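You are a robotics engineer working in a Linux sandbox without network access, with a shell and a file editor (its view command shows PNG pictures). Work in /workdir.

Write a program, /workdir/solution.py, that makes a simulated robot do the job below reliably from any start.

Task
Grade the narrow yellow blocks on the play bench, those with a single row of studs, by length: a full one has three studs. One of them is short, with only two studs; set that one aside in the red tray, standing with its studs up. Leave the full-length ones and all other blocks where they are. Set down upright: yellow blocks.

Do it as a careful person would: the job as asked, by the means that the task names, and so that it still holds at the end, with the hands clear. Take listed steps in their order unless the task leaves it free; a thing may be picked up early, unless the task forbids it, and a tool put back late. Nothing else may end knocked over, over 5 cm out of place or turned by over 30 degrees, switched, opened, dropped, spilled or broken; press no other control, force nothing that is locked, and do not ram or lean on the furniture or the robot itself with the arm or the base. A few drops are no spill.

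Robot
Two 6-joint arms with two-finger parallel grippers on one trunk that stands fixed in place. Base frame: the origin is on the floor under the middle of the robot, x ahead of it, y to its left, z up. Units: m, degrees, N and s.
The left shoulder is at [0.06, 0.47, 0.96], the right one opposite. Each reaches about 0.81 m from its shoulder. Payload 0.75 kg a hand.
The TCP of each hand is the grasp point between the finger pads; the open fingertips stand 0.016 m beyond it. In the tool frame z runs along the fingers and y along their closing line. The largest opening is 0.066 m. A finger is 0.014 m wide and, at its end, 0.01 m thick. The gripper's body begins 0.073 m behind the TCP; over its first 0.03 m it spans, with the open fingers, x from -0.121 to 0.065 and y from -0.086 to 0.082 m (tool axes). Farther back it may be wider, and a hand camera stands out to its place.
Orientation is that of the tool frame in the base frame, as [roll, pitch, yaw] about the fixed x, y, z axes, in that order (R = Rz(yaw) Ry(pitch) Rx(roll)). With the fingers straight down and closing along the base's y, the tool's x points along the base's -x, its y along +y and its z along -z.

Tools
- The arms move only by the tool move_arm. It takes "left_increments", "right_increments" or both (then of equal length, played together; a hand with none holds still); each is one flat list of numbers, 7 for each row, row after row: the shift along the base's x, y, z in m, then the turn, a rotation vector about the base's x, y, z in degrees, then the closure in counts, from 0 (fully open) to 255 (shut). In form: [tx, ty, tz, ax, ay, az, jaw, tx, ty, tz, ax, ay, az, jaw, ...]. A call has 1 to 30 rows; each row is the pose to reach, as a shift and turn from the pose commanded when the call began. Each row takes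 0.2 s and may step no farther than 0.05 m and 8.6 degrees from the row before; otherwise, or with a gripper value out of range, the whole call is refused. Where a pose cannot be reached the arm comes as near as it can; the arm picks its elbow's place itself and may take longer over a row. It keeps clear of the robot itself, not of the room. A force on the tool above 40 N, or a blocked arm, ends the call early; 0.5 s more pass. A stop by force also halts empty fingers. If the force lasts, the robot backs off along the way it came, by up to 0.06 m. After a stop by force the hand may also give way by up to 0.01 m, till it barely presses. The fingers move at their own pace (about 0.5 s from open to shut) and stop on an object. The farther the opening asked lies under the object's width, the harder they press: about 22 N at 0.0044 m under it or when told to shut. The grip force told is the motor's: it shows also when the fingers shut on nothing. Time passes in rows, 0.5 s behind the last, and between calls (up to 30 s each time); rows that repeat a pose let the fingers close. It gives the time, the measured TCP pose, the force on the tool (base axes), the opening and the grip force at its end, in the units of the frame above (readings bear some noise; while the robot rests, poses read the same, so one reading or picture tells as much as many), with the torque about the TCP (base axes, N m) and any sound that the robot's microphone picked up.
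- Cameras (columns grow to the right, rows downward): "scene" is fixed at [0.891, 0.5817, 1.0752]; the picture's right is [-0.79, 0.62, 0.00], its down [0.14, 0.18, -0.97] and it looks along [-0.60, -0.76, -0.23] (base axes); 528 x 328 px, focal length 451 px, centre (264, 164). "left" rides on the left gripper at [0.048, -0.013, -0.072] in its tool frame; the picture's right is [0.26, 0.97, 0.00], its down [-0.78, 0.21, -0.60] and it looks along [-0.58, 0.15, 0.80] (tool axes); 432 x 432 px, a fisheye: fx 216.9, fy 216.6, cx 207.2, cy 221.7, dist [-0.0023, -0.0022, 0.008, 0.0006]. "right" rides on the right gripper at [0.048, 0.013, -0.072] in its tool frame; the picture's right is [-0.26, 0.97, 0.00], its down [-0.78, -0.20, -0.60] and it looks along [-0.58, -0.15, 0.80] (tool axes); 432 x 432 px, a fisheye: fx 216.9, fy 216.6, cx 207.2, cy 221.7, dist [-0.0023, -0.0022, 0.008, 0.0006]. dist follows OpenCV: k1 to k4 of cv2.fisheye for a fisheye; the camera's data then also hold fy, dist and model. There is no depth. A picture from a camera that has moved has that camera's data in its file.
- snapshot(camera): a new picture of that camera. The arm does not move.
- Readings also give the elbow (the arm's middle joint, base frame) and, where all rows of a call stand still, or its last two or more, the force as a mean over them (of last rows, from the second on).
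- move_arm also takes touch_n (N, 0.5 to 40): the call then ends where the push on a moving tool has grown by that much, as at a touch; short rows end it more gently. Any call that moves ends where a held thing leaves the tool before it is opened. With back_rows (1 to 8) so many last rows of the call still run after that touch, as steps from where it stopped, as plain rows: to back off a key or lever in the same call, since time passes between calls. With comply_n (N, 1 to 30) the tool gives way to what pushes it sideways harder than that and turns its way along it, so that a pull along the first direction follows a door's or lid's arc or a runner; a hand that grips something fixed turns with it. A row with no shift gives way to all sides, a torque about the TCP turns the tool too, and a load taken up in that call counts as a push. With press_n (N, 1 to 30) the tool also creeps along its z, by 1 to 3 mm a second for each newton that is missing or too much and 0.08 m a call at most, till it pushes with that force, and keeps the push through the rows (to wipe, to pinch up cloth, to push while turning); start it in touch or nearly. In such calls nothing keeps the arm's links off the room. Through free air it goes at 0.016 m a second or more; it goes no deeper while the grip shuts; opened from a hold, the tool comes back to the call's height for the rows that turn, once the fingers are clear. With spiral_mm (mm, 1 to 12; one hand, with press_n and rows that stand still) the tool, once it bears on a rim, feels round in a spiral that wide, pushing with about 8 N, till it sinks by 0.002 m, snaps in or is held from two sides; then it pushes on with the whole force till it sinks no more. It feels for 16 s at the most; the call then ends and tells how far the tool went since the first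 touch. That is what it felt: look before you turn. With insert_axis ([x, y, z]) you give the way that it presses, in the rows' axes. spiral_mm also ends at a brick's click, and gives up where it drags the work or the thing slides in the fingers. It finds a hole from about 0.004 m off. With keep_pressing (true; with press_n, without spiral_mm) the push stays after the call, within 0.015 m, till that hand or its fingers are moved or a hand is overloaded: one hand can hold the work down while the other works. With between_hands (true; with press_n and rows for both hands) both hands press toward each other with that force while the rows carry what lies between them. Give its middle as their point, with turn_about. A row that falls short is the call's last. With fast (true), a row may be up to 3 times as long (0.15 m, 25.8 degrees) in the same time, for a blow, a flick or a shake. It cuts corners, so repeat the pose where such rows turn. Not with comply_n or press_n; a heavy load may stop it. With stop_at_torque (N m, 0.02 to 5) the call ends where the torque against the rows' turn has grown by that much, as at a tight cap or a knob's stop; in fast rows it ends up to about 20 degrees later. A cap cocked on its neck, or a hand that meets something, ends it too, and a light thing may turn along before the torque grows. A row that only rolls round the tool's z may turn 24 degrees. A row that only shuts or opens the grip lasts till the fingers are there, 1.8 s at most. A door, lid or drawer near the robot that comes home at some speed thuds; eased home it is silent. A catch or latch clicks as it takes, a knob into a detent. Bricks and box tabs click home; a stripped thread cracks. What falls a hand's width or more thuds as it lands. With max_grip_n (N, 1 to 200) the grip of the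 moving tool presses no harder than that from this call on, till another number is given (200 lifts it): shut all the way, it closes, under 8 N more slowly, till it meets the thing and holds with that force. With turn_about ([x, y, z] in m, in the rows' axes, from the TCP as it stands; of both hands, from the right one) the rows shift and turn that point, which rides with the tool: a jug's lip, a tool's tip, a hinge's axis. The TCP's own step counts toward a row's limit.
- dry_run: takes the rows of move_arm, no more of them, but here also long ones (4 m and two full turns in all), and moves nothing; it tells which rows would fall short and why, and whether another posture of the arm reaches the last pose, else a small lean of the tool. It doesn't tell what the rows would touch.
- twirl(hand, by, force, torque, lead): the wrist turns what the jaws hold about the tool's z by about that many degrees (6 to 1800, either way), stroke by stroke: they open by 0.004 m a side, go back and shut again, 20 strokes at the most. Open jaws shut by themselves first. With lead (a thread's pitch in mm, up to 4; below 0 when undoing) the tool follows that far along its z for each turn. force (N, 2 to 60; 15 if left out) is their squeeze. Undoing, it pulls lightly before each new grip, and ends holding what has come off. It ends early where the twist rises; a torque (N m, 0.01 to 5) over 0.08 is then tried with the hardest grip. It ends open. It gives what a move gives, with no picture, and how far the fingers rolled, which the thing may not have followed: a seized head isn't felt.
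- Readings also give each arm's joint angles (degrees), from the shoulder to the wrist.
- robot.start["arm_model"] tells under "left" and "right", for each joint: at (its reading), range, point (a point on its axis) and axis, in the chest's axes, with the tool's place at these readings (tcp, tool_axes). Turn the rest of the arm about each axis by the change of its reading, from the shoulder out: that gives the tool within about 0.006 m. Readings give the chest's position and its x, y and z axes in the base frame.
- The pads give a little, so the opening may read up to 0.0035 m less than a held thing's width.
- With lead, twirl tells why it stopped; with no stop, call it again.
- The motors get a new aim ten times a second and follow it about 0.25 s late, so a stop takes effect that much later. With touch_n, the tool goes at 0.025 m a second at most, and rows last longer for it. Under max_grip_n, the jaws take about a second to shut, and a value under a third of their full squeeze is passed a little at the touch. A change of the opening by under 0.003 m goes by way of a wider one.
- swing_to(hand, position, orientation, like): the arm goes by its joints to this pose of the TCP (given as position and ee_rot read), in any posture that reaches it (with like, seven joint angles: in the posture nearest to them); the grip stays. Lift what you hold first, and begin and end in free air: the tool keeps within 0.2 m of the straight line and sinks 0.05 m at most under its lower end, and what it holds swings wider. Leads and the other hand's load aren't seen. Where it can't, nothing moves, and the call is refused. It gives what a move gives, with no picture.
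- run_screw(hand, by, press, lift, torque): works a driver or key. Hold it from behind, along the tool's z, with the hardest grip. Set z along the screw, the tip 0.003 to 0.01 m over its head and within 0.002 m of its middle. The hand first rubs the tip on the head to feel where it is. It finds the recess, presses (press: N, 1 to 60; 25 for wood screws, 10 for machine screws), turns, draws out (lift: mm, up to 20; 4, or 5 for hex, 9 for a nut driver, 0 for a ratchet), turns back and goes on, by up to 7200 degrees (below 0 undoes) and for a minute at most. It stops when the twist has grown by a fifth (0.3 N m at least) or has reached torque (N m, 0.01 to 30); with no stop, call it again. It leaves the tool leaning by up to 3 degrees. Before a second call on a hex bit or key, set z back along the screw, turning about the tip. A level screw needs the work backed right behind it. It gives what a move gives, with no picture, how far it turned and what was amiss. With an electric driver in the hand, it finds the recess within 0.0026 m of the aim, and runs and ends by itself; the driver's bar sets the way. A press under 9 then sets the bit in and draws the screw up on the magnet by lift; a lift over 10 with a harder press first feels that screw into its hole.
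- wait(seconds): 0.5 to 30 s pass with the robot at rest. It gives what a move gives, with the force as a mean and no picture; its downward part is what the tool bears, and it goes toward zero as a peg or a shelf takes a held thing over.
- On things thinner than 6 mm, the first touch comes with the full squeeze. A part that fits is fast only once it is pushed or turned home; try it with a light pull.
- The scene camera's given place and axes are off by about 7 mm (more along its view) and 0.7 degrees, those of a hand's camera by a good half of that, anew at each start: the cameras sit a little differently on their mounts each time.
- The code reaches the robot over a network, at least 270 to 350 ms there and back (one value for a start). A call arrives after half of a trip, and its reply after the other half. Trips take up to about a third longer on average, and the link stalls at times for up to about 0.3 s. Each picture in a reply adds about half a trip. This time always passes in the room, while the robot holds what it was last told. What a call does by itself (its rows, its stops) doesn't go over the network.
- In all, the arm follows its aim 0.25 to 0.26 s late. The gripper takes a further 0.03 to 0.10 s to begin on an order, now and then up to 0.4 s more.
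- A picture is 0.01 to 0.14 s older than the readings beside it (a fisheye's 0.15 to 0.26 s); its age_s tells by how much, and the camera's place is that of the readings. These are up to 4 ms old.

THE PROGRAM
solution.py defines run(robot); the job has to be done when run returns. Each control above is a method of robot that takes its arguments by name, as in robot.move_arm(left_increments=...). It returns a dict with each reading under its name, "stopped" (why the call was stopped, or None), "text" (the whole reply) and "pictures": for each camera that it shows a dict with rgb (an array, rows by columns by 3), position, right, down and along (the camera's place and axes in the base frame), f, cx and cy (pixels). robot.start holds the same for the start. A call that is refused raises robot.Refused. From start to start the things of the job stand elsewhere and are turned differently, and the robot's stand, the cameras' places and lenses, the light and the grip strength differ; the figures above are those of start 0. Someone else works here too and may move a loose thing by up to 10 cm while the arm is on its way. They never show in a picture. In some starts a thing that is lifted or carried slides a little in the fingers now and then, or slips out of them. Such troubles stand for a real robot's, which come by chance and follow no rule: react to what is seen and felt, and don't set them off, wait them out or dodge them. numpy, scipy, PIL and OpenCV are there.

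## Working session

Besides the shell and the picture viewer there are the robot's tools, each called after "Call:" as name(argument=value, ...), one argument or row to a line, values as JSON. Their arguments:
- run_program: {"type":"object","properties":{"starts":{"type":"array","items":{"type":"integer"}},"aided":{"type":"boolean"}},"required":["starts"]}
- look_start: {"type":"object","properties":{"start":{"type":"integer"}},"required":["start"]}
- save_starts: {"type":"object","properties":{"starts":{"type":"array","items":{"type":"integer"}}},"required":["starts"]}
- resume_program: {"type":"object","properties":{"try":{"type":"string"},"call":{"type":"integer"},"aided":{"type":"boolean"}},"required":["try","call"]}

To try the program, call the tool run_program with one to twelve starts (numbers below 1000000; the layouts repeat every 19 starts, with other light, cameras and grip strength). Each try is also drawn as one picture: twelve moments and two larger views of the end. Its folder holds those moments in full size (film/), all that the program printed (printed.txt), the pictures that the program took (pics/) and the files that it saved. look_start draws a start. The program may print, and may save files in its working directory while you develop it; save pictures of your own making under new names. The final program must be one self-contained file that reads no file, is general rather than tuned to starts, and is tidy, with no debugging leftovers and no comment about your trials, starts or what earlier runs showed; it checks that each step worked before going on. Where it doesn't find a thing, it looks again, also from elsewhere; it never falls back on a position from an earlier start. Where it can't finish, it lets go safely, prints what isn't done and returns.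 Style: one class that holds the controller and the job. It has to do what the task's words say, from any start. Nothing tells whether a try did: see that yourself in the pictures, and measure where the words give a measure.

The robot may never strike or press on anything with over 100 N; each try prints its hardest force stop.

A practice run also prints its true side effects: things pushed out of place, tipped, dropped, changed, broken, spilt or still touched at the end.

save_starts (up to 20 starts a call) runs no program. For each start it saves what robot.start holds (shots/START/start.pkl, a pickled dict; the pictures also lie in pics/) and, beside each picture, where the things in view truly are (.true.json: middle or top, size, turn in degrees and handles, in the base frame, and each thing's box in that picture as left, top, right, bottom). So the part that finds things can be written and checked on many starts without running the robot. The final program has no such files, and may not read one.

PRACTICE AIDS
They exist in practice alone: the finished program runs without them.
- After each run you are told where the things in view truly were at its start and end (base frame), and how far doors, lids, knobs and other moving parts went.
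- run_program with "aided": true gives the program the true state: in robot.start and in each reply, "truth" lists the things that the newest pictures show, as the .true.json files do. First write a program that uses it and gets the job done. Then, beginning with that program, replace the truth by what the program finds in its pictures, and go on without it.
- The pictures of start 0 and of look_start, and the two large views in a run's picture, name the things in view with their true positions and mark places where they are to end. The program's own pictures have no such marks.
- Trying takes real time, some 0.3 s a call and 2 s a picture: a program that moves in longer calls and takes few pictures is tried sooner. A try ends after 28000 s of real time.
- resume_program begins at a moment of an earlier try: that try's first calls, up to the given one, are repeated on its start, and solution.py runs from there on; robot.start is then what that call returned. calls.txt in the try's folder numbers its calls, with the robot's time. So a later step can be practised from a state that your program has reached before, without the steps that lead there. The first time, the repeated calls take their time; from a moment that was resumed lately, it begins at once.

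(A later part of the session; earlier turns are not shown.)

```bash
cd /workdir; ls; ls dev; wc -l dev/main.py; sed -n 1,400p dev/main.py
```

```text
dev
pics
runs
shots
solution.py
start0
base.py
calib.pkl
calib.py
col.py
col2.py
col3.py
col4.py
col5.py
dataset.py
e1.py
e10.py
e11.py
e12.py
e13.py
e14.py
e2.py
e3.py
e4.py
e5.py
e6.py
e7.py
e8.py
e9.py
ed.py
edit1.py
edit2.py
edit3.py
edit4.py
edit5.py
ev.py
ev2.py
ev3.py
f1.py
f2.py
f3.py
f4.py
f5.py
fric.py
fric2.py
h1.py
h2.py
h3.py
h4.py
h5.py
h6.py
h7.py
h8.py
held.pkl
held_3_1_3.pkl
held_5_1_3.pkl
held_5_5_3.pkl
hook.py
kin.py
m0.png
m1.png
m2.png
m3.png
main.py
main_v1.py
main_v2.py
main_v3.py
main_v4.py
main_v5.py
main_v6.py
main_v7.py
main_v8.py
main_v9.py
mont.py
n1.py
n2.py
n3.out
n3.py
n4.py
nts0.pkl
nts1.pkl
ov.py
p1.py
p1_vision.py
p2.py
p3.py
p4.py
r1.py
r2.py
rv.py
shape.py
sheet.png
sheet.py
stage_hook.py
sum.sh
summ.py
t1.py
t1_0.pkl
t1_1.pkl
t1r.py
t2.py
t3.py
t3_before.txt
touch_hook.py
tr0.pkl
tr1.pkl
v.png
vis0.py
z.png
1215 dev/main.py
"""Set the short (two-stud) narrow yellow block upright in the red tray.

Things are found by fitting their outlines to the hand cameras' pictures. A small search over
grasps and resting places picks the hand, and adds stops on the bench where one arm cannot reach
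both block and tray or where the block has to be stood up again. Lengths are in metres, angles in
degrees.
"""
from types import SimpleNamespace

import cv2
import numpy as np
from scipy.optimize import least_squares
from scipy.spatial.transform import Rotation

# The things. Every close look measures the bench's height anew, starting from BENCH_Z.
BENCH_Z = 0.76
PITCH = 0.033                   # stud spacing, and the width of a narrow block
BODY_HEIGHT = 0.0385
BLOCK_HEIGHT = 0.058
STUD_WIDTH = 0.028
TRAY_HALF = np.array([0.095, 0.0775])
TRAY_HEIGHT = 0.05
TRAY_FLOOR = 0.004
TRAY_WALL = 0.012               # from the rim's outer edge in to the floor
CLUTTER_HEIGHT = 0.065
WORK_AREA = np.array([[0.2, -0.85], [0.95, 0.65]])
CELL = 0.0025
EDGE_SPILL = 0.3                # pixels by which a colour mask overshoots an edge

# The robot. Joints: azimuth, shoulder, elbow, forearm roll, wrist pitch, tool roll.
HANDS = ("right", "left")
SHOULDER = {"right": np.array([0.06, -0.47, 0.96]), "left": np.array([0.06, 0.47, 0.96])}
PARKED = {"right": np.array([0.28, -0.45, 1.06]), "left": np.array([0.28, 0.45, 1.06])}
UPPER_ARM, FOREARM, WRIST_TO_TCP = 0.3059, 0.3, 0.1997
STRETCH = 0.578                 # the wrist stays this near the shoulder
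JOINT_RANGE = np.array([[-120, -60, 0, -110, 25, -160], [120, 77, 150, 110, 115, 160]])
JOINT_PLAY = np.array([0.08, 0.85, 0.4, 0.12, 0.15, 0.1])   # how far a joint trails its command
PLATFORM_X, PLATFORM_Z = 0.19, 0.845
OPENING = 0.066
TIP_POINTS = 24

# The moves.
TRAVEL_GAP = 0.03               # kept over everything while the hand travels
VIEW_HEIGHT = 0.15
WAY_OUT_LIFT = 0.01
BRISK, GENTLE = 0.03, 0.01      # length of a row
SURVEY = [(x, y) for x in (0.42, 0.6) for y in (-0.15, 0.1, -0.4, 0.35)]
NEARBY = [(0.07, 0), (0.04, 0.07), (0.04, -0.07), (-0.04, 0.05), (-0.04, -0.05), (0.11, 0.05), (0.11, -0.05)]
REGRASP_COST, WORST_COST = 3.0, 200.0
MOST_ROUNDS, MOST_LOOKS = 14, 110

UP = np.array([0.0, 0.0, 1.0])
FINGERS_DOWN = np.diag([-1.0, 1.0, -1.0])


# ---------------------------------------------------------------- geometry

def turn(axis, degrees):
    """Rotation matrix (or a stack of them) about one of the axes 'x', 'y', 'z'."""
    angle = np.radians(degrees)
    i, j, k = np.roll([0, 1, 2], -"xyz".index(axis))
    matrix = np.zeros(np.shape(angle) + (3, 3))
    matrix[..., i, i] = 1.0
    matrix[..., j, j] = matrix[..., k, k] = np.cos(angle)
    matrix[..., k, j] = np.sin(angle)
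    matrix[..., j, k] = -np.sin(angle)
    return matrix


def spin(vector):
    return Rotation.from_rotvec(vector, degrees=True).as_matrix()


def rotvec(matrix):
    return Rotation.from_matrix(matrix).as_rotvec(degrees=True)


def length(vectors):
    return np.sqrt(np.square(vectors).sum(-1))


def unit(vectors):
    return vectors / (length(vectors)[..., None] + 1e-12)


def acos(cosine):
    return np.degrees(np.arccos(np.clip(cosine, -1, 1)))


def atan(y, x):
    return np.degrees(np.arctan2(y, x))


def corner(a, b, opposite):
    """Angle between the sides a and b of a triangle."""
    return acos((a * a + b * b - opposite * opposite) / (2 * a * b))


def angle_between(rot, other):
    return acos(((rot * other).sum((-1, -2)) - 1) / 2)


def placed(points, pos, rot):
    """Points of a body in the base frame, for one pose of it or a stack of poses."""
    return points @ np.swapaxes(rot, -1, -2) + pos[..., None, :]


def grid(xs, ys):
    return np.stack(np.meshgrid(xs, ys, indexing="ij"), axis=-1)


def records(rows, *names):
    """A table of rows as one array for each named column."""
    return SimpleNamespace(**{name: np.array(column) for name, column in zip(names, zip(*rows))})


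def select(table, index):
    return SimpleNamespace(**{name: np.asarray(column)[index] for name, column in vars(table).items()})


# ---------------------------------------------------------------- shapes

def rounded_rectangle(half_x, half_y, radius, z, per_corner=5):
    quarter = np.repeat(np.arange(4), per_corner) * np.pi / 2
    angle = quarter + np.tile(np.linspace(0, np.pi / 2, per_corner), 4)
    return np.column_stack([
        np.sign(np.cos(quarter + np.pi / 4)) * (half_x - radius) + radius * np.cos(angle),
        np.sign(np.sin(quarter + np.pi / 4)) * (half_y - radius) + radius * np.sin(angle),
        np.full(len(angle), z)])


def block_shape(along, across):
    """Convex parts of a block; origin in the middle of its base, x along it, z to the studs."""
    body = np.vstack([rounded_rectangle(along * PITCH / 2, across * PITCH / 2, 0.002, z, 2)
                      for z in (0.0, BODY_HEIGHT)])
    stud = np.vstack([rounded_rectangle(r, r, r - 0.002, z, 4) for r, z in
                      ((STUD_WIDTH / 2, BODY_HEIGHT), (STUD_WIDTH / 2, BLOCK_HEIGHT - 0.0025),
                       (0.012, BLOCK_HEIGHT))])
    return [body] + [stud + [(i - (along - 1) / 2) * PITCH, (j - (across - 1) / 2) * PITCH, 0.0]
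                     for i in range(along) for j in range(across)]


SHAPES = {
    "short": block_shape(2, 1),
    "full": block_shape(3, 1),
    "square": block_shape(2, 2),
    "tray": [np.vstack([rounded_rectangle(*TRAY_HALF, 0.019, TRAY_HEIGHT - z) for z in (0, 0.005)]),
             np.vstack([rounded_rectangle(*TRAY_HALF - 0.004, 0.015, TRAY_HEIGHT),
                        rounded_rectangle(*TRAY_HALF - TRAY_WALL, 0.012, 0.0)])],
    "fingertips": [np.array([(x, side * (OPENING / 2 + thick), z) for x, thick, z in (
        (0.008, 0, 0.013), (0.0168, 0, -0.027), (0.0168, 0.017, -0.027),
        (-0.001, 0, 0.013), (-0.0087, 0, -0.027), (-0.0087, 0.017, -0.027))]) for side in (-1, 1)],
}
CORNERS = {kind: np.vstack(parts) for kind, parts in SHAPES.items()}
BLOCK_BOX = np.array([(x, y, z) for x in (-PITCH, 0, PITCH) for y in (-PITCH / 2, PITCH / 2)
                      for z in (0, BLOCK_HEIGHT)])
RESTS = {"upright": np.eye(3), "on its side": turn("x", 90),
         "on end": turn("y", 90), "upside down": turn("x", 180)}
YELLOW_KINDS = [("short", rest) for rest in RESTS] + [
    ("full", "upright"), ("full", "on its side"), ("square", "upright")]


def resting_pose(kind, rest, place, yaw):
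    """Pose of a thing that rests with the middle of its footprint at place."""
    corners = CORNERS[kind] @ RESTS[rest].T
    anchor = (corners.min(0) + corners.max(0)) / 2
    anchor[2] = corners[:, 2].min()
    heading = turn("z", yaw)
    return place - heading @ anchor, heading @ RESTS[rest]


def headings(rest):
    """Yaws that cover all the ways in which a thing with this rest can be turned."""
    return np.arange(0, 180 if rest in ("upright", "upside down") else 360, 15)


def resting(kind, rest, place, yaw):
    pos, rot = resting_pose(kind, rest, place, yaw)
    return SimpleNamespace(kind=kind, rest=rest, place=place, yaw=yaw, pos=pos, rot=rot)


def past_corner(a, b):
    """Signed distance from the corner region in which both a and b are below 0."""
    return np.sqrt(np.maximum(a, 0) ** 2 + np.maximum(b, 0) ** 2) + np.minimum(np.maximum(a, b), 0)


def beyond_rim(tray, x, y):
    """How far points lie outside the tray's rim, seen from above; below 0 within it."""
    x, y, radius = x - tray.pos[0], y - tray.pos[1], 0.019
    return past_corner(*(np.abs(x * axis[0] + y * axis[1]) - (half - radius)
                         for axis, half in zip(tray.rot.T, TRAY_HALF))) - radius


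def hand_shape(opening):
    """Points on the outside of the gripper in the tool frame; the first TIP_POINTS are its fingertips."""
    profile = np.array([(-0.048, 0.025, -0.042, 0.027), (-0.024, 0.018, -0.03, 0.02), (-0.012, 0.015, -0.023, 0.016),
                        (0.0, 0.012, -0.016, 0.013), (0.016, 0.007, -0.007, 0.01)]).T
    levels = [[np.interp(z, profile[0], column) for column in profile] for z in np.linspace(0.016, -0.048, 13)]
    return np.array(
        [(x, side * (opening / 2 + thick), z) for z, front, back, thick in levels
         for x in (front, (front + back) / 2, back) for side in (-1, 1)]
        + [(x, y, -0.073) for x in (-0.04, 0.04) for y in np.linspace(-0.086, 0.086, 5)]
        + [(x, y, z) for x, z in ((0.065, -0.066), (0.07, -0.1), (-0.08, -0.075), (-0.121, -0.078))
           for y in (-0.025, 0.025)]
        + [(x, y, -WRIST_TO_TCP) for x in (-0.04, 0.04) for y in (-0.04, 0.04)])


def grasp_table():
    """Tool poses in the block's frame, with the width gripped and a cost for the weaker holds."""
    def across(tilts):
        return (turn("z", [0, 180])[:, None] @ turn("y", 180 + tilts)).reshape(-1, 3, 3)
    all_round, from_above = across(np.arange(0, 360, 7.5)), across(np.arange(-45, 46, 7.5))
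    table = [((0, 0, 0.027), rot, PITCH, 0.0) for rot in all_round]
    table += [(BLOCK_HEIGHT / 2 * UP - np.copysign([PITCH / 2, 0.006, 0], rot[:, 2]), rot, BLOCK_HEIGHT, 2.0)
              for rot in turn("x", 90) @ all_round]
    # Where there is little room beside the block: near an end, higher up, or by the studs.
    for x, z, width, cost in ((0.018, 0.029, PITCH, 3), (0, 0.037, PITCH, 3), (0.018, 0.037, PITCH, 6),
                              (0.025, 0.029, PITCH, 8), (0, 0.044, PITCH, 8), (PITCH / 2, 0.059, STUD_WIDTH, 22)):
        table += [((end, 0, z), rot, width, cost) for rot in from_above for end in {x, -x}]
    table += [((0, 0, 0.01), rot, PITCH, 8) for rot in RESTS["upside down"] @ from_above]
    table += [((0, 0, 0.059), rot, PITCH + STUD_WIDTH, 28) for rot in turn("z", 90) @ from_above]
    return records(table, "pos", "rot", "width", "cost")


GRASPS = grasp_table()
FIRM = select(GRASPS, GRASPS.cost < 3)


# ---------------------------------------------------------------- arm

def arm_joints(hand, pos, rot):
    wrist = pos - WRIST_TO_TCP * rot[..., 2] - SHOULDER[hand]
    azimuth, slope = atan(wrist[..., 1], wrist[..., 0]), acos(unit(wrist)[..., 2])
    upper = slope - corner(UPPER_ARM, length(wrist), FOREARM)
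    fore = slope + corner(FOREARM, length(wrist), UPPER_ARM)
    m = np.swapaxes(turn("z", azimuth) @ turn("y", fore), -1, -2) @ rot
    return np.stack([azimuth, upper, fore - upper, atan(m[..., 1, 2], m[..., 0, 2]),
                     acos(m[..., 2, 2]), atan(m[..., 2, 1], -m[..., 2, 0])], axis=-1)


def tool_pose(hand, joints):
    azimuth, shoulder, elbow, twist, pitch, roll = np.moveaxis(joints, -1, 0)
    upper = turn("z", azimuth) @ turn("y", shoulder)
    fore = upper @ turn("y", elbow)
    rot = fore @ turn("z", twist) @ turn("y", pitch) @ turn("z", roll)
    return SHOULDER[hand] + (UPPER_ARM * upper + FOREARM * fore + WRIST_TO_TCP * rot)[..., 2], rot


def within_reach(hand, pos, rot):
    """The tool's orientation, slanted outward as far as it takes to reach pos, and that slant."""
    outward = pos - SHOULDER[hand]
    slant = np.maximum(acos((unit(outward) * rot[..., 2]).sum(-1))
                       - corner(length(outward), WRIST_TO_TCP, STRETCH), 0)
    return spin(unit(np.cross(rot[..., 2], outward)) * slant[..., None]) @ rot, slant


# ---------------------------------------------------------------- pictures

def grow(mask, radius):
    disc = cv2.getStructuringElement(cv2.MORPH_ELLIPSE, (2 * radius + 1, 2 * radius + 1))
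    return cv2.dilate(mask.astype(np.uint8), disc) > 0


def mend(mask, radius):
    """A mask with its narrow gaps closed."""
    return ~grow(~grow(mask, radius), radius)


def trim(mask, radius):
    """A mask without its thin parts."""
    return ~mend(~mask, radius)


def signed_distance(mask):
    """For each pixel the distance to the nearest one across the mask's edge; below 0 on the mask."""
    outside, inside = (cv2.distanceTransform(side.astype(np.uint8), cv2.DIST_L2, 5) for side in (~mask, mask))
    return outside - inside


def lens_radius(picture, radians):
    """Distance from the picture's centre, in focal lengths, of a ray at this angle."""
    if picture.get("model") != "fisheye":
        return np.tan(np.minimum(radians, 1.5))
    return radians * (1 + sum(k * radians ** (2 * i + 2) for i, k in enumerate(picture["dist"])))


def colour_masks(rgb):
    """Masks of the colours that matter; yellow is judged against the bench's wood."""
    r, g, b = np.moveaxis(cv2.GaussianBlur(rgb.astype(np.float32), (0, 0), 0.6), 2, 0)
    warm, rich = (r - g) / (r + 8), (g - b) / (g + 8)
    overexposed = np.interp(r, [235, 252], [0, 0.15])
    yellow = rich - np.maximum(np.abs(warm), overexposed) - 2 * np.maximum(g - r - 5, 0) / (g + 8)
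    wood = (r - b > 40) & (warm > 0.05) & (warm < 0.3) & (yellow > 0) & (yellow < 0.4)
    wood_warm, wood_rich, wood_yellow = (np.median(np.append(level[wood], usual))
                                         for level, usual in ((warm, 0.2), (rich, 0.4), (yellow, 0.2)))
    cool = np.maximum(g, b) - r > 0.25 * np.maximum(g, b) + 12
    # Fingers, and blue or green things, may hide an outline: they count neither for nor against it.
    hidden = (r - b < 0.3 * np.percentile(r - b, 80)) & (r < 200) | cool
    hidden[[0, -1]] = hidden[:, [0, -1]] = True
    yellow = mend(trim((yellow > wood_yellow + 0.16) & ~hidden, 1), 1)
    red = mend((warm - np.maximum(rich, 0) > 0.1) & ~hidden, 2)
    yellow |= grow(yellow, 1) & grow(red, 2) & ~red
    # Yellow in the tray's red light is orange, and cannot be told from the room's floor.
    orange = trim((warm > wood_warm + 0.14) & (rich > wood_rich + 0.14) & ~yellow & ~red, 2)
    return {"yellow": yellow, "red": red, "orange": orange, "cool": cool, "hidden": hidden}


def make_view(picture, pivot, lean):
    """Rays and colour masks of a picture whose camera is truly turned by lean about pivot."""
    rows, columns = picture["rgb"].shape[:2]
    focal = np.array([picture["f"], picture.get("fy", picture["f"])])
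    centre = np.array([picture["cx"], picture["cy"]]) - 0.5
    plane = (np.dstack(np.meshgrid(np.arange(columns), np.arange(rows))) - centre) / focal
    angles = np.linspace(0, 1.5, 1500)
    angle = np.interp(length(plane), lens_radius(picture, angles), angles)
    rays = np.dstack([unit(plane) * np.sin(angle)[..., None], np.cos(angle)])
    axes = spin(lean) @ spin(rotvec(np.column_stack([picture[k] for k in ("right", "down", "along")])))
    return SimpleNamespace(
        picture=picture, focal=focal, centre=centre, rays=rays @ axes.T, axes=axes, pivot=pivot,
        position=pivot + spin(lean) @ (picture["position"] - pivot), mask=colour_masks(picture["rgb"]))


def sample(view, mask, points):
    """Whether these points appear on a mask of the picture."""
    local = unit((points - view.position) @ view.axes)
    radius = lens_radius(view.picture, np.arccos(np.clip(local[..., 2], 0, 1)))
    pixels = np.rint(unit(local[..., :2]) * radius[..., None] * view.focal + view.centre).astype(int)
    inside = (local[..., 2] > 0.1) & np.all((pixels >= 0) & (pixels < mask.shape[::-1]), axis=-1)
    pixels[~inside] = 0
    return inside & mask[pixels[..., 1], pixels[..., 0]]


def outline_distance(kind, offset, rot, rays):
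    """Signed angle (radians) from each ray to the outline of a thing at offset from the camera."""
    middle = unit(offset + rot @ CORNERS[kind].mean(0))
    across = unit(np.array([middle[2], 0.0, -middle[0]]))
    basis = np.column_stack([across, np.cross(middle, across), middle])
    distance = np.full(len(rays), np.inf)
    for part in SHAPES[kind]:
        corners = (part @ rot.T + offset) @ basis
        plane = corners[:, :2] / np.maximum(corners[:, 2:], 0.003)
        hull = cv2.convexHull(plane.astype(np.float32), returnPoints=False).ravel()
        (x0, y0), (x1, y1) = plane[hull].T, plane[np.roll(hull, -1)].T
        normals = unit(np.column_stack([y1 - y0, x0 - x1, x1 * y0 - x0 * y1]))
        distance = np.minimum(distance, (normals @ basis.T @ rays.T).max(axis=0))
    return distance


def silhouette(view, kind, pos, rot):
    corners = unit(placed(CORNERS[kind], pos, rot) - view.position)
    middle = unit(corners.mean(0))
    inside = view.rays @ middle >= (corners @ middle).min()
    inside[inside] = outline_distance(kind, pos - view.position, rot, view.rays[inside]) < 0
    return inside


def blobs(mask, least):
    """The filled patches of a mask that have at least so many pixels, largest first."""
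    contours, _ = cv2.findContours(mask.astype(np.uint8), cv2.RETR_EXTERNAL, cv2.CHAIN_APPROX_NONE)
    return [cv2.drawContours(np.zeros(mask.shape, np.uint8), [c], -1, 1, -1) > 0
            for c in sorted(contours, key=cv2.contourArea, reverse=True) if cv2.contourArea(c) >= least]


def edge_rays(view, blob, usable):
    """Rays just inside and just outside a blob's edge, with their distances from it in pixels."""
    depth = signed_distance(blob) + np.where(blob, 0.35, -0.35) + EDGE_SPILL
    chosen = np.flatnonzero((np.abs(np.abs(depth) - 1.6) < 0.5) & usable)
    if len(chosen) < 30:
        return None
    chosen = np.random.default_rng(0).permutation(chosen)[:500]
    return SimpleNamespace(rays=view.rays.reshape(-1, 3)[chosen], depth=depth.ravel()[chosen])


def edge_patch(view, colour, blob):
    """A blob with the visible part of its edge; None if too little of that shows."""
    blocked = view.mask["hidden"] | view.mask[colour] | view.mask["yellow"]
    unknown = blocked | view.mask["orange"] if colour == "yellow" else blocked
    known = ~grow(unknown & ~blob, 1)
    edge = edge_rays(view, blob, ~grow(~known, 4))
    return edge and SimpleNamespace(**vars(edge), size=np.sqrt(blob.sum()), blob=blob, known=known, open=~blocked)


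def edge_errors(view, patch, kind, pos, rot, reach):
    """Residuals whose norm is about the outline's mean error in pixels; none counts beyond reach."""
    errors = outline_distance(kind, pos - view.position, rot, patch.rays) * view.focal[0] - patch.depth
    return errors / np.sqrt((1 + (errors / reach) ** 2) * len(errors))


def robust_fit(errors, count, reaches):
    """Least squares over parameters that are scaled to their expected spread, narrowing the reach."""
    scaled = np.zeros(count)
    for reach in reaches:
        result = least_squares(lambda x: np.append(errors(x, reach), x), scaled, ftol=1e-3, max_nfev=20)
        scaled = result.x
    return scaled, 2 * result.cost


def fit_mount(view, tool):
    """How far a hand's camera sits from its given place, in tool axes, judged by the open fingertips."""
    tips = unit(placed(np.array([part[0] for part in SHAPES["fingertips"]]), view.pivot, tool) - view.position)
```

```bash
cd /workdir; sed -n 400,800p dev/main.py
```

```text
    tips = unit(placed(np.array([part[0] for part in SHAPES["fingertips"]]), view.pivot, tool) - view.position)
    near = (view.rays @ tips.T).max(-1) > np.cos(0.16)
    edge = edge_rays(view, view.mask["hidden"] & ~view.mask["cool"], near & ~grow(view.mask["cool"], 3))
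    if not edge:
        return None

    def errors(scaled, reach):
        return 20 * edge_errors(view, edge, "fingertips", view.pivot - tool @ scaled * 0.005, tool, reach)
    scaled, cost = robust_fit(errors, 3, (10, 4, 1.5))
    return SimpleNamespace(shift=scaled * 0.005, cost=cost)


def fit_outline(view, patch, kind, rest, place, yaw, spread, reaches):
    """Place and yaw of a resting thing, with the further lean of the camera that they imply.

    spread says how far x, y, z, yaw and the two parts of the lean may be off. Of the fitted outline,
    'filled' is the share of its inside that has the colour, 'backed' the share that shows as an edge.
    """
    def shown(x):
        pos, rot = resting_pose(kind, rest, place + x[:3], yaw + x[3])
        back = turn("x", -x[4]) @ turn("y", -x[5])
        return view.pivot + back @ (pos - view.pivot), back @ rot

    scaled, cost = robust_fit(lambda scaled, reach: 8 * edge_errors(
        view, patch, kind, *shown(scaled * spread), reach), 6, reaches)
    x = scaled * spread
    drawn = silhouette(view, kind, *shown(x))
    return SimpleNamespace(
        **vars(resting(kind, rest, place + x[:3], yaw + x[3])), shown=shown(x),
        lean=np.append(x[4:], 0), cost=cost, size=np.sqrt(drawn.sum()),
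        overlap=share(drawn & patch.blob, (drawn | patch.blob) & patch.known),
        filled=share(patch.blob, drawn & patch.known), backed=border_share(grow(drawn, 3), patch.open))


def fit_hold(view, tool, pos, rot):
    """The pose of a held block that may have slid along the pads or swung between them; None if unclear."""
    expected = silhouette(view, "short", pos, rot)
    blob = max(blobs(view.mask["yellow"], 2000), key=lambda blob: share(blob, expected), default=None)
    patch = blob is not None and edge_patch(view, "yellow", blob)
    if not patch:
        return None

    def slid(x):
        swing = spin(tool[:, 1] * x[3])
        return view.pivot + swing @ (pos - view.pivot) + tool @ x[:3], swing @ rot

    def errors(x, reach):
        return 8 * edge_errors(view, patch, "short", *slid(x), reach)

    def settle(swing):
        guess = min((np.append(-drop * tool[2] * [1, 0, 1], swing) for drop in np.linspace(0, 0.04, 9)),
                    key=lambda x: length(errors(x, 20)))
        spread = np.array([0.004, 0.001, 0.004, 3])
        scaled, cost = robust_fit(lambda scaled, reach: errors(guess + spread * scaled, reach), 4, (15, 5))
        return SimpleNamespace(pose=slid(guess + spread * scaled), cost=cost)
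    pose = cheapest(settle(swing) for swing in (0, -25, 25, -50, 50)).pose
    drawn = silhouette(view, "short", *pose)
    return pose if share(drawn & blob, (drawn | blob) & patch.known) > 0.9 else None


def share(mask, region):
    """The share of a region that lies on a mask."""
    return (mask & region).sum() / max(region.sum(), 1)


def border_share(region, mask):
    """The share of a region's border that lies on a mask."""
    contours, _ = cv2.findContours(region.astype(np.uint8), cv2.RETR_EXTERNAL, cv2.CHAIN_APPROX_NONE)
    if not contours:
        return 0.0
    columns, rows = np.vstack(contours)[:, 0].T
    return mask[rows, columns].mean()


def locate(view, blob):
    """Rough place of a blob on the bench, and its area in square metres; None if it is far off."""
    ray = unit(view.rays[blob].mean(0))
    distance = (BENCH_Z + 0.028 - view.position[2]) / min(ray[2], -0.01)
    xy = (view.position + distance * ray)[:2]
    if np.any(xy < WORK_AREA[0]) or np.any(xy > WORK_AREA[1]):
        return None, 0.0
    return np.append(xy, BENCH_Z), blob.sum() * (distance / view.focal[0]) ** 2


def identify(view, patch, kinds, place, lean_spread):
    """The fit of that (kind, rest) among kinds which explains a patch near place best."""
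    guesses = []
    for kind, rest in kinds:
        yaws = headings(rest)
        errors = np.array([length(edge_errors(view, patch, kind, *resting_pose(kind, rest, place, yaw),
                                              patch.size / 3)) for yaw in yaws])
        dips = np.flatnonzero((errors <= np.roll(errors, 1)) & (errors <= np.roll(errors, -1)))
        guesses += [(errors[i], kind, rest, yaws[i]) for i in dips]
    settings = (0.06, 0.06, 0.01, 60, lean_spread, lean_spread), (patch.size / 3, 3)
    best = cheapest(fit_outline(view, patch, kind, rest, place, yaw, *settings)
                    for _, kind, rest, yaw in sorted(guesses)[:8])
    place = np.append(best.place[:2], BENCH_Z)
    return cheapest([best] + [fit_outline(view, patch, best.kind, best.rest, place, best.yaw + angle, *settings)
                              for angle in (0, 90)])


def cheapest(fits):
    return min(fits, key=lambda fit: fit.cost, default=None)


def refit(view, colour, last, turns=(0,)):
    """Fit a thing near its last pose, though it is partly hidden or runs into others of its colour."""
    pieces = blobs(view.mask[colour] & grow(silhouette(view, last.kind, last.pos, last.rot), 30), 50)
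    patch = pieces and edge_patch(view, colour, np.any(pieces, axis=0))
    if not patch:
        return None

    def misfit(guess):
        pose = resting_pose(last.kind, last.rest, *guess)
        errors = edge_errors(view, patch, last.kind, *pose, 5)
        return length(errors) * (1 + length(guess[0] - last.place))
    shifts = grid(*[np.linspace(-0.02, 0.02, 7)] * 2).reshape(-1, 2) @ np.eye(2, 3)
    guess = min(((last.place + shift, last.yaw + angle) for shift in shifts for angle in turns), key=misfit)
    return fit_outline(view, patch, last.kind, last.rest, *guess, (0.01, 0.01, 0.004, 6, 1.5, 1.5), (5, 2.5))


def no_third_stud(view, bare, fit):
    """Whether bare ground shows right beside both ends of a block, where a full one would go on."""
    pos, rot = fit.shown
    own = grow(silhouette(view, "short", pos, rot), 2)
    strips = [silhouette(view, "short", pos + PITCH / 2 * end, rot) & ~own
              for end in (rot[:, 0], -rot[:, 0]) if end[2] > -0.5]
    return all(share(bare, strip) > 0.3 and (bare & strip).sum() > 0.02 * own.sum() for strip in strips)


# ---------------------------------------------------------------- the job

class BlockGrader:
    """Drives the arms, keeps what they have seen, and does the job."""

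    def __init__(self, robot):
        self.robot = robot
        self.readings = robot.start
        self.jaw = dict.fromkeys(HANDS, 0)
        self.lead = {hand: np.zeros(6) for hand in HANDS}   # joint commands less joint angles
        self.lean = {hand: np.zeros(3) for hand in HANDS}   # true turn of the tool from the read one
        self.mount = {hand: SimpleNamespace(shift=np.zeros(3), cost=320) for hand in HANDS}
        self.hand = HANDS[0]                                # the hand at work; the other is parked
        self.grasp = None                                   # the tool in the held block's frame
        self.taken_from = None                              # the tool's pose when it gripped
        self.block = self.tray = None
        self.bench_z = BENCH_Z
        self.on_bench = []                                  # points at which something has stood
        self.hints = {"block": [], "tray": []}              # (doubt, place) worth a closer look
        self.untouched = False                              # the block since it was last made out
        self.fallen = False                                 # the block since it was last set down
        self.misses = []                                    # targets that have led nowhere
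        self.looks = 0
        self.trouble = "the job took too many tries"        # why the last step failed
        self.cells = grid(*(np.arange(low, high, CELL) for low, high in WORK_AREA.T))
        self.free = np.zeros(self.cells.shape[:2], bool)
        self.clutter = np.zeros(self.cells.shape[:2], bool)
        self.spacing = np.ones(self.cells.shape[:2])        # distance from the clutter

    # ------------------------------------------------------------ moving

    def pose(self, hand):
        """Where the TCP is and how the tool is truly turned."""
        rot = Rotation.from_euler("xyz", self.readings[hand + "_ee_rot"], degrees=True).as_matrix()
        return np.array(self.readings[hand + "_position"]), spin(self.lean[hand]) @ rot

    def held_pose(self):
        tcp, tool = self.pose(self.hand)
        rot = tool @ self.grasp.rot.T
        return tcp - rot @ self.grasp.pos, rot

    def joints(self, hand, pos, rot):
        return arm_joints(hand, pos, spin(-self.lean[hand]) @ rot)

    def reachable(self, hand, pos, rot):
        rot, slant = within_reach(hand, pos, spin(-self.lean[hand]) @ rot)
        return spin(self.lean[hand]) @ rot, slant

    def send(self, hand, rows):
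        """Play rows of shifts and turns; False if the robot ended them early."""
        rows = np.column_stack([rows, np.full(len(rows), self.jaw[hand])])
        self.readings = self.robot.move_arm(**{hand + "_increments": rows.ravel().tolist()})
        if self.readings["stopped"]:
            self.lead[hand] = np.zeros(6)
        if self.grasp:
            self.check_hold()
        return not self.readings["stopped"]

    def follow(self, hand, pos, rot, step):
        """Run along closely spaced poses, commanding each joint ahead by its play."""
        joints = self.joints(hand, pos, rot)
        leads = [self.lead[hand]]
        for change in np.diff(joints, axis=0):
            leads.append(np.clip(leads[-1] + 4 * change, -JOINT_PLAY, JOINT_PLAY))
        pos, rot = tool_pose(hand, joints + leads)
        effort = np.maximum(length(np.diff(pos, axis=0)) / step, angle_between(rot[1:], rot[:-1]) / 6)
        effort = np.append(0, np.cumsum(effort))
        marks = np.searchsorted(effort, np.linspace(0, effort[-1], int(effort[-1]) + 2))
        marks = np.append(marks, marks[-1])
        for first in range(0, len(marks) - 1, 30):
            origin, rows = marks[first], marks[first + 1:first + 31]
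            self.lead[hand] = leads[rows[-1]]
            if not self.send(hand, np.hstack([pos[rows] - pos[origin], rotvec(rot[rows] @ rot[origin].T)])):
                return False
        return True

    def line(self, hand, pos, rot):
        """Poses along a straight line to a goal, the wrist turning as its joints' ranges allow."""
        here, facing = self.pose(hand)
        ends = self.joints(hand, here, facing), self.joints(hand, pos, self.reachable(hand, pos, rot)[0])
        return np.linspace(here, pos, 300), spin(self.lean[hand]) @ tool_pose(hand, np.linspace(*ends, 300))[1]

    def move(self, hand, pos, rot, step=GENTLE, tolerance=0.003):
        """Go straight to a pose and make up what the arm falls short; False if it is held off."""
        error = np.inf
        for _ in range(3):
            ran = self.follow(hand, *self.line(hand, pos, rot), step)
            miss = self.pose(hand)[0] - pos
            stuck, error = length(miss) > error - 0.002, length(miss)
            if ran and error < tolerance:
                break
            if step <= GENTLE and miss[2] > (0.006 if stuck else 0.013):
                return False
        return error < 2 * tolerance

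    def headroom(self, pos, rot):
        """How far the hand, with what it holds, is above the height at which it may travel."""
        points = hand_shape(OPENING)
        if self.grasp:
            points = np.vstack([points, (BLOCK_BOX - self.grasp.pos) @ self.grasp.rot])
        points = placed(points, pos, rot)
        tops = np.interp(points[..., 0] - PLATFORM_X, [0.02, 0.06], [PLATFORM_Z, self.bench_z + CLUTTER_HEIGHT])
        return (points[..., 2] - tops).min(-1) - TRAVEL_GAP

    def rise(self, hand):
        """Lift the hand straight up to where it may travel."""
        pos, rot = self.pose(hand)
        lift = -self.headroom(pos, rot)
        return lift < 0.008 or self.move(hand, pos + (lift + 0.005) * UP, rot, 2 * GENTLE, 0.01)

    def travel(self, hand, pos, rot):
        """Go to a pose over everything on the bench, ending above it if it is too low."""
        for _ in range(3):
            if not self.rise(hand):
                return False
            way, turns = self.line(hand, pos, rot)
            lift = np.maximum(-self.headroom(way, turns), 0)
            way[:, 2] += np.maximum(lift - np.linspace(lift[0], 0, len(lift)), 0)
            turns[1:] = self.reachable(hand, way[1:], turns[1:])[0]
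            if self.follow(hand, way, turns, BRISK) and length(self.pose(hand)[0] - way[-1]) < 0.015:
                return True
        return False

    def set_jaws(self, hand, opening):
        counts = int(np.clip(255 * (1 - opening / OPENING), 0, 255))
        if counts != self.jaw[hand]:
            self.jaw[hand] = counts
            self.send(hand, np.zeros((4, 6)))
        return self.readings[hand + "_gripper_width"]

    def park(self, hand):
        parked = length(self.pose(hand)[0] - PARKED[hand]) < 0.06
        return parked or self.travel(hand, PARKED[hand], FINGERS_DOWN)

    def use(self, hand):
        """Make this the hand at work, with the other one out of its way."""
        self.hand = hand
        return self.park(HANDS[1 - HANDS.index(hand)])

    # ------------------------------------------------------------ seeing

    def look(self):
        """Study a new picture of the hand at work; returns which of block and tray it showed."""
        self.looks += 1
        if self.looks > MOST_LOOKS:
            raise TimeoutError("the job took too many looks")
        picture = self.robot.snapshot(camera=self.hand)["pictures"][self.hand]
        return self.study(self.hand, picture)

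    def calibrated(self, hand, picture):
        """The picture with its camera's place put right by the best view so far of the open fingertips."""
        pivot, tool = self.pose(hand)
        tool = spin(-self.lean[hand]) @ tool
        if self.readings[hand + "_gripper_width"] > OPENING - 0.001:
            fit = fit_mount(make_view(picture, pivot, np.zeros(3)), tool)
            self.mount[hand] = cheapest([self.mount[hand], fit or self.mount[hand]])
        return {**picture, "position": picture["position"] + tool @ self.mount[hand].shift}

    def study(self, hand, picture):
        picture, pivot = self.calibrated(hand, picture), self.pose(hand)[0]
        view = make_view(picture, pivot, self.lean[hand])
        if self.grasp:
            self.watch_hold(view)
        tray = self.spot_tray(view, 3.0)
        levelled = tray and tray.backed > 0.7 and tray.size > 90 and tray.cost < 60
        if levelled:
            self.lean[hand] = self.lean[hand] + tray.lean
            view = make_view(picture, pivot, self.lean[hand])
        things = view.mask["yellow"] | view.mask["red"] | view.mask["cool"]
        bare = ~(things | view.mask["hidden"])
        if self.tray:
            things &= ~(view.mask["red"] & grow(silhouette(view, "tray", self.tray.pos, self.tray.rot), 12))
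        if self.behind_tray(view):
            view.mask["hidden"] |= view.mask["red"]
        block = None if self.grasp else self.spot_block(view, ~(things | view.mask["hidden"]))
        if block:
            things &= ~grow(silhouette(view, "short", *block.shown), 4)
            self.map_bench(make_view(picture, pivot, self.lean[hand] + block.lean), bare, things)
            if block.cost < 30 and not levelled:
                self.lean[hand] = self.lean[hand] + 0.4 * block.lean
        elif self.grasp:
            self.map_bench(view, bare, things & ~grow(silhouette(view, "short", *self.held_pose()), 40))
        return {name for name, fit in (("block", block), ("tray", tray)) if fit}

    def watch_hold(self, view):
        """Note how the held block now sits in the fingers, and that it hides what is behind it."""
        tcp, tool = self.pose(self.hand)
        pos, rot = fit_hold(view, tool, *self.held_pose()) or self.held_pose()
        self.grasp = SimpleNamespace(pos=(tcp - pos) @ rot, rot=rot.T @ tool, width=self.grasp.width)
        view.mask["hidden"] = grow(view.mask["hidden"] | silhouette(view, "short", pos, rot), 3)

    def behind_tray(self, view):
        """Whether the tray's wall may hide the foot of the block from the camera."""
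        if not (self.tray and self.block) or self.in_tray():
            return False
        sight = view.position - self.block.place
        foot, at_rim = (beyond_rim(self.tray, *(self.block.place + height / sight[2] * sight)[:2])
                        for height in (0, TRAY_HEIGHT))
        return at_rim < min(foot, 0.03)

    def note_footing(self, view, fit, floor):
        corners = placed(CORNERS[fit.kind], fit.pos, fit.rot)
        self.on_bench += list(corners[corners[:, 2] < fit.place[2] + 0.005, :2])
        if length(fit.place - view.position) < 0.25:
            self.bench_z = fit.place[2] - floor

    def unmoved_tray(self, view):
        fit = self.tray and refit(view, "red", self.tray)
        if not (fit and fit.filled > 0.92 and fit.backed > 0.18 and fit.size > 90):
            return None
        if fit.filled > 0.95 and fit.backed > 0.45 and fit.cost < 100:
            self.tray = fit
        return fit if length((fit.place - self.tray.place)[:2]) < 0.02 else None

    def spot_tray(self, view, lean_spread):
        """The red tray's fit. A far or partial view only confirms that it stands where it stood."""
        confirmed = self.unmoved_tray(view)
        found = [(*locate(view, blob), blob) for blob in blobs(view.mask["red"], 200)]
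        for place, area, _ in [item for item in found if item[1] > 0.006][:2]:
            pieces = [blob for other, size, blob in found if size and length(other - place) < 0.14]
            patch = edge_patch(view, "red", np.any(pieces, axis=0))
            fit = patch and identify(view, patch, [("tray", "upright")], place, lean_spread)
            if (fit and fit.filled > 0.96 and fit.backed > (0.72 if confirmed else 0.6) and fit.cost < 100
                    and length(fit.lean) < 9 and abs(fit.place[2] - BENCH_Z) < 0.03
                    and (fit.size > 90 or not self.tray)):
                self.tray = fit
                self.note_footing(view, fit, 0.0)
                return fit
            self.hints["tray"].append((100 - 2000 * area, place))
        return confirmed

    def yellow_fits(self, view, lean_spread):
        """Fits of the yellow things that could be the short block, nearest to its last place first."""
        found = [(*locate(view, blob), blob) for blob in blobs(view.mask["yellow"], 120)]
        found = [(place, blob) for place, area, blob in found if 0.0009 < area < 0.008]
        centre = self.block.place if self.block else view.pivot
        for place, blob in sorted(found, key=lambda item: length(item[0] - centre))[:5]:
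            patch = edge_patch(view, "yellow", blob)
            fit = patch and identify(view, patch, YELLOW_KINDS, place, lean_spread)
            if fit and fit.kind == "short" and fit.overlap > 0.6:
                yield fit

    def add_hint(self, fit):
        away = length(fit.place - self.block.place) if self.block else (fit.rest != "upright") * 0.2
        self.hints["block"].append((fit.cost + 100 * (1 - fit.backed) + 400 * away, fit.place))

    def lone_block(self, view, ground):
        """A free-standing block whose length the view proves, or which is where the short one was."""
        for fit in self.yellow_fits(view, 2.5):
            away = length(fit.place - self.block.place) if self.block else np.inf
            clear = (fit.overlap > 0.84 and fit.cost < 100 and fit.size > 38
                     and abs(fit.place[2] - BENCH_Z) < 0.028)
            followed = away < 0.025 and fit.rest == self.block.rest and fit.backed > 0.4
            graded = (fit.overlap > 0.9 and fit.cost < 60 and fit.backed > 0.7
                      and (fit.rest == "upright" or away < 0.25) and no_third_stud(view, ground, fit))
            if clear and (followed or graded):
                return fit
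            self.add_hint(fit)
        return None

    def unmoved_block(self, view):
        fit = self.untouched and refit(view, "yellow", self.block)
        return fit if fit and fit.filled > 0.92 and fit.backed > 0.4 and fit.size > 38 else None

    def moved_block(self, view, ground):
        """A short block on a part of the bench that was free, however near other yellow things are."""
        newly = self.free & self.covered(view, view.mask["yellow"])
        for cells in blobs(trim(newly, 4), 100)[:2]:
            place = np.append(self.cells[cells].mean(0), self.bench_z)
            fits = [refit(view, "yellow", resting("short", rest, place, 0), headings(rest))
                    for rest in (RESTS if self.fallen else ["upright"])]
```

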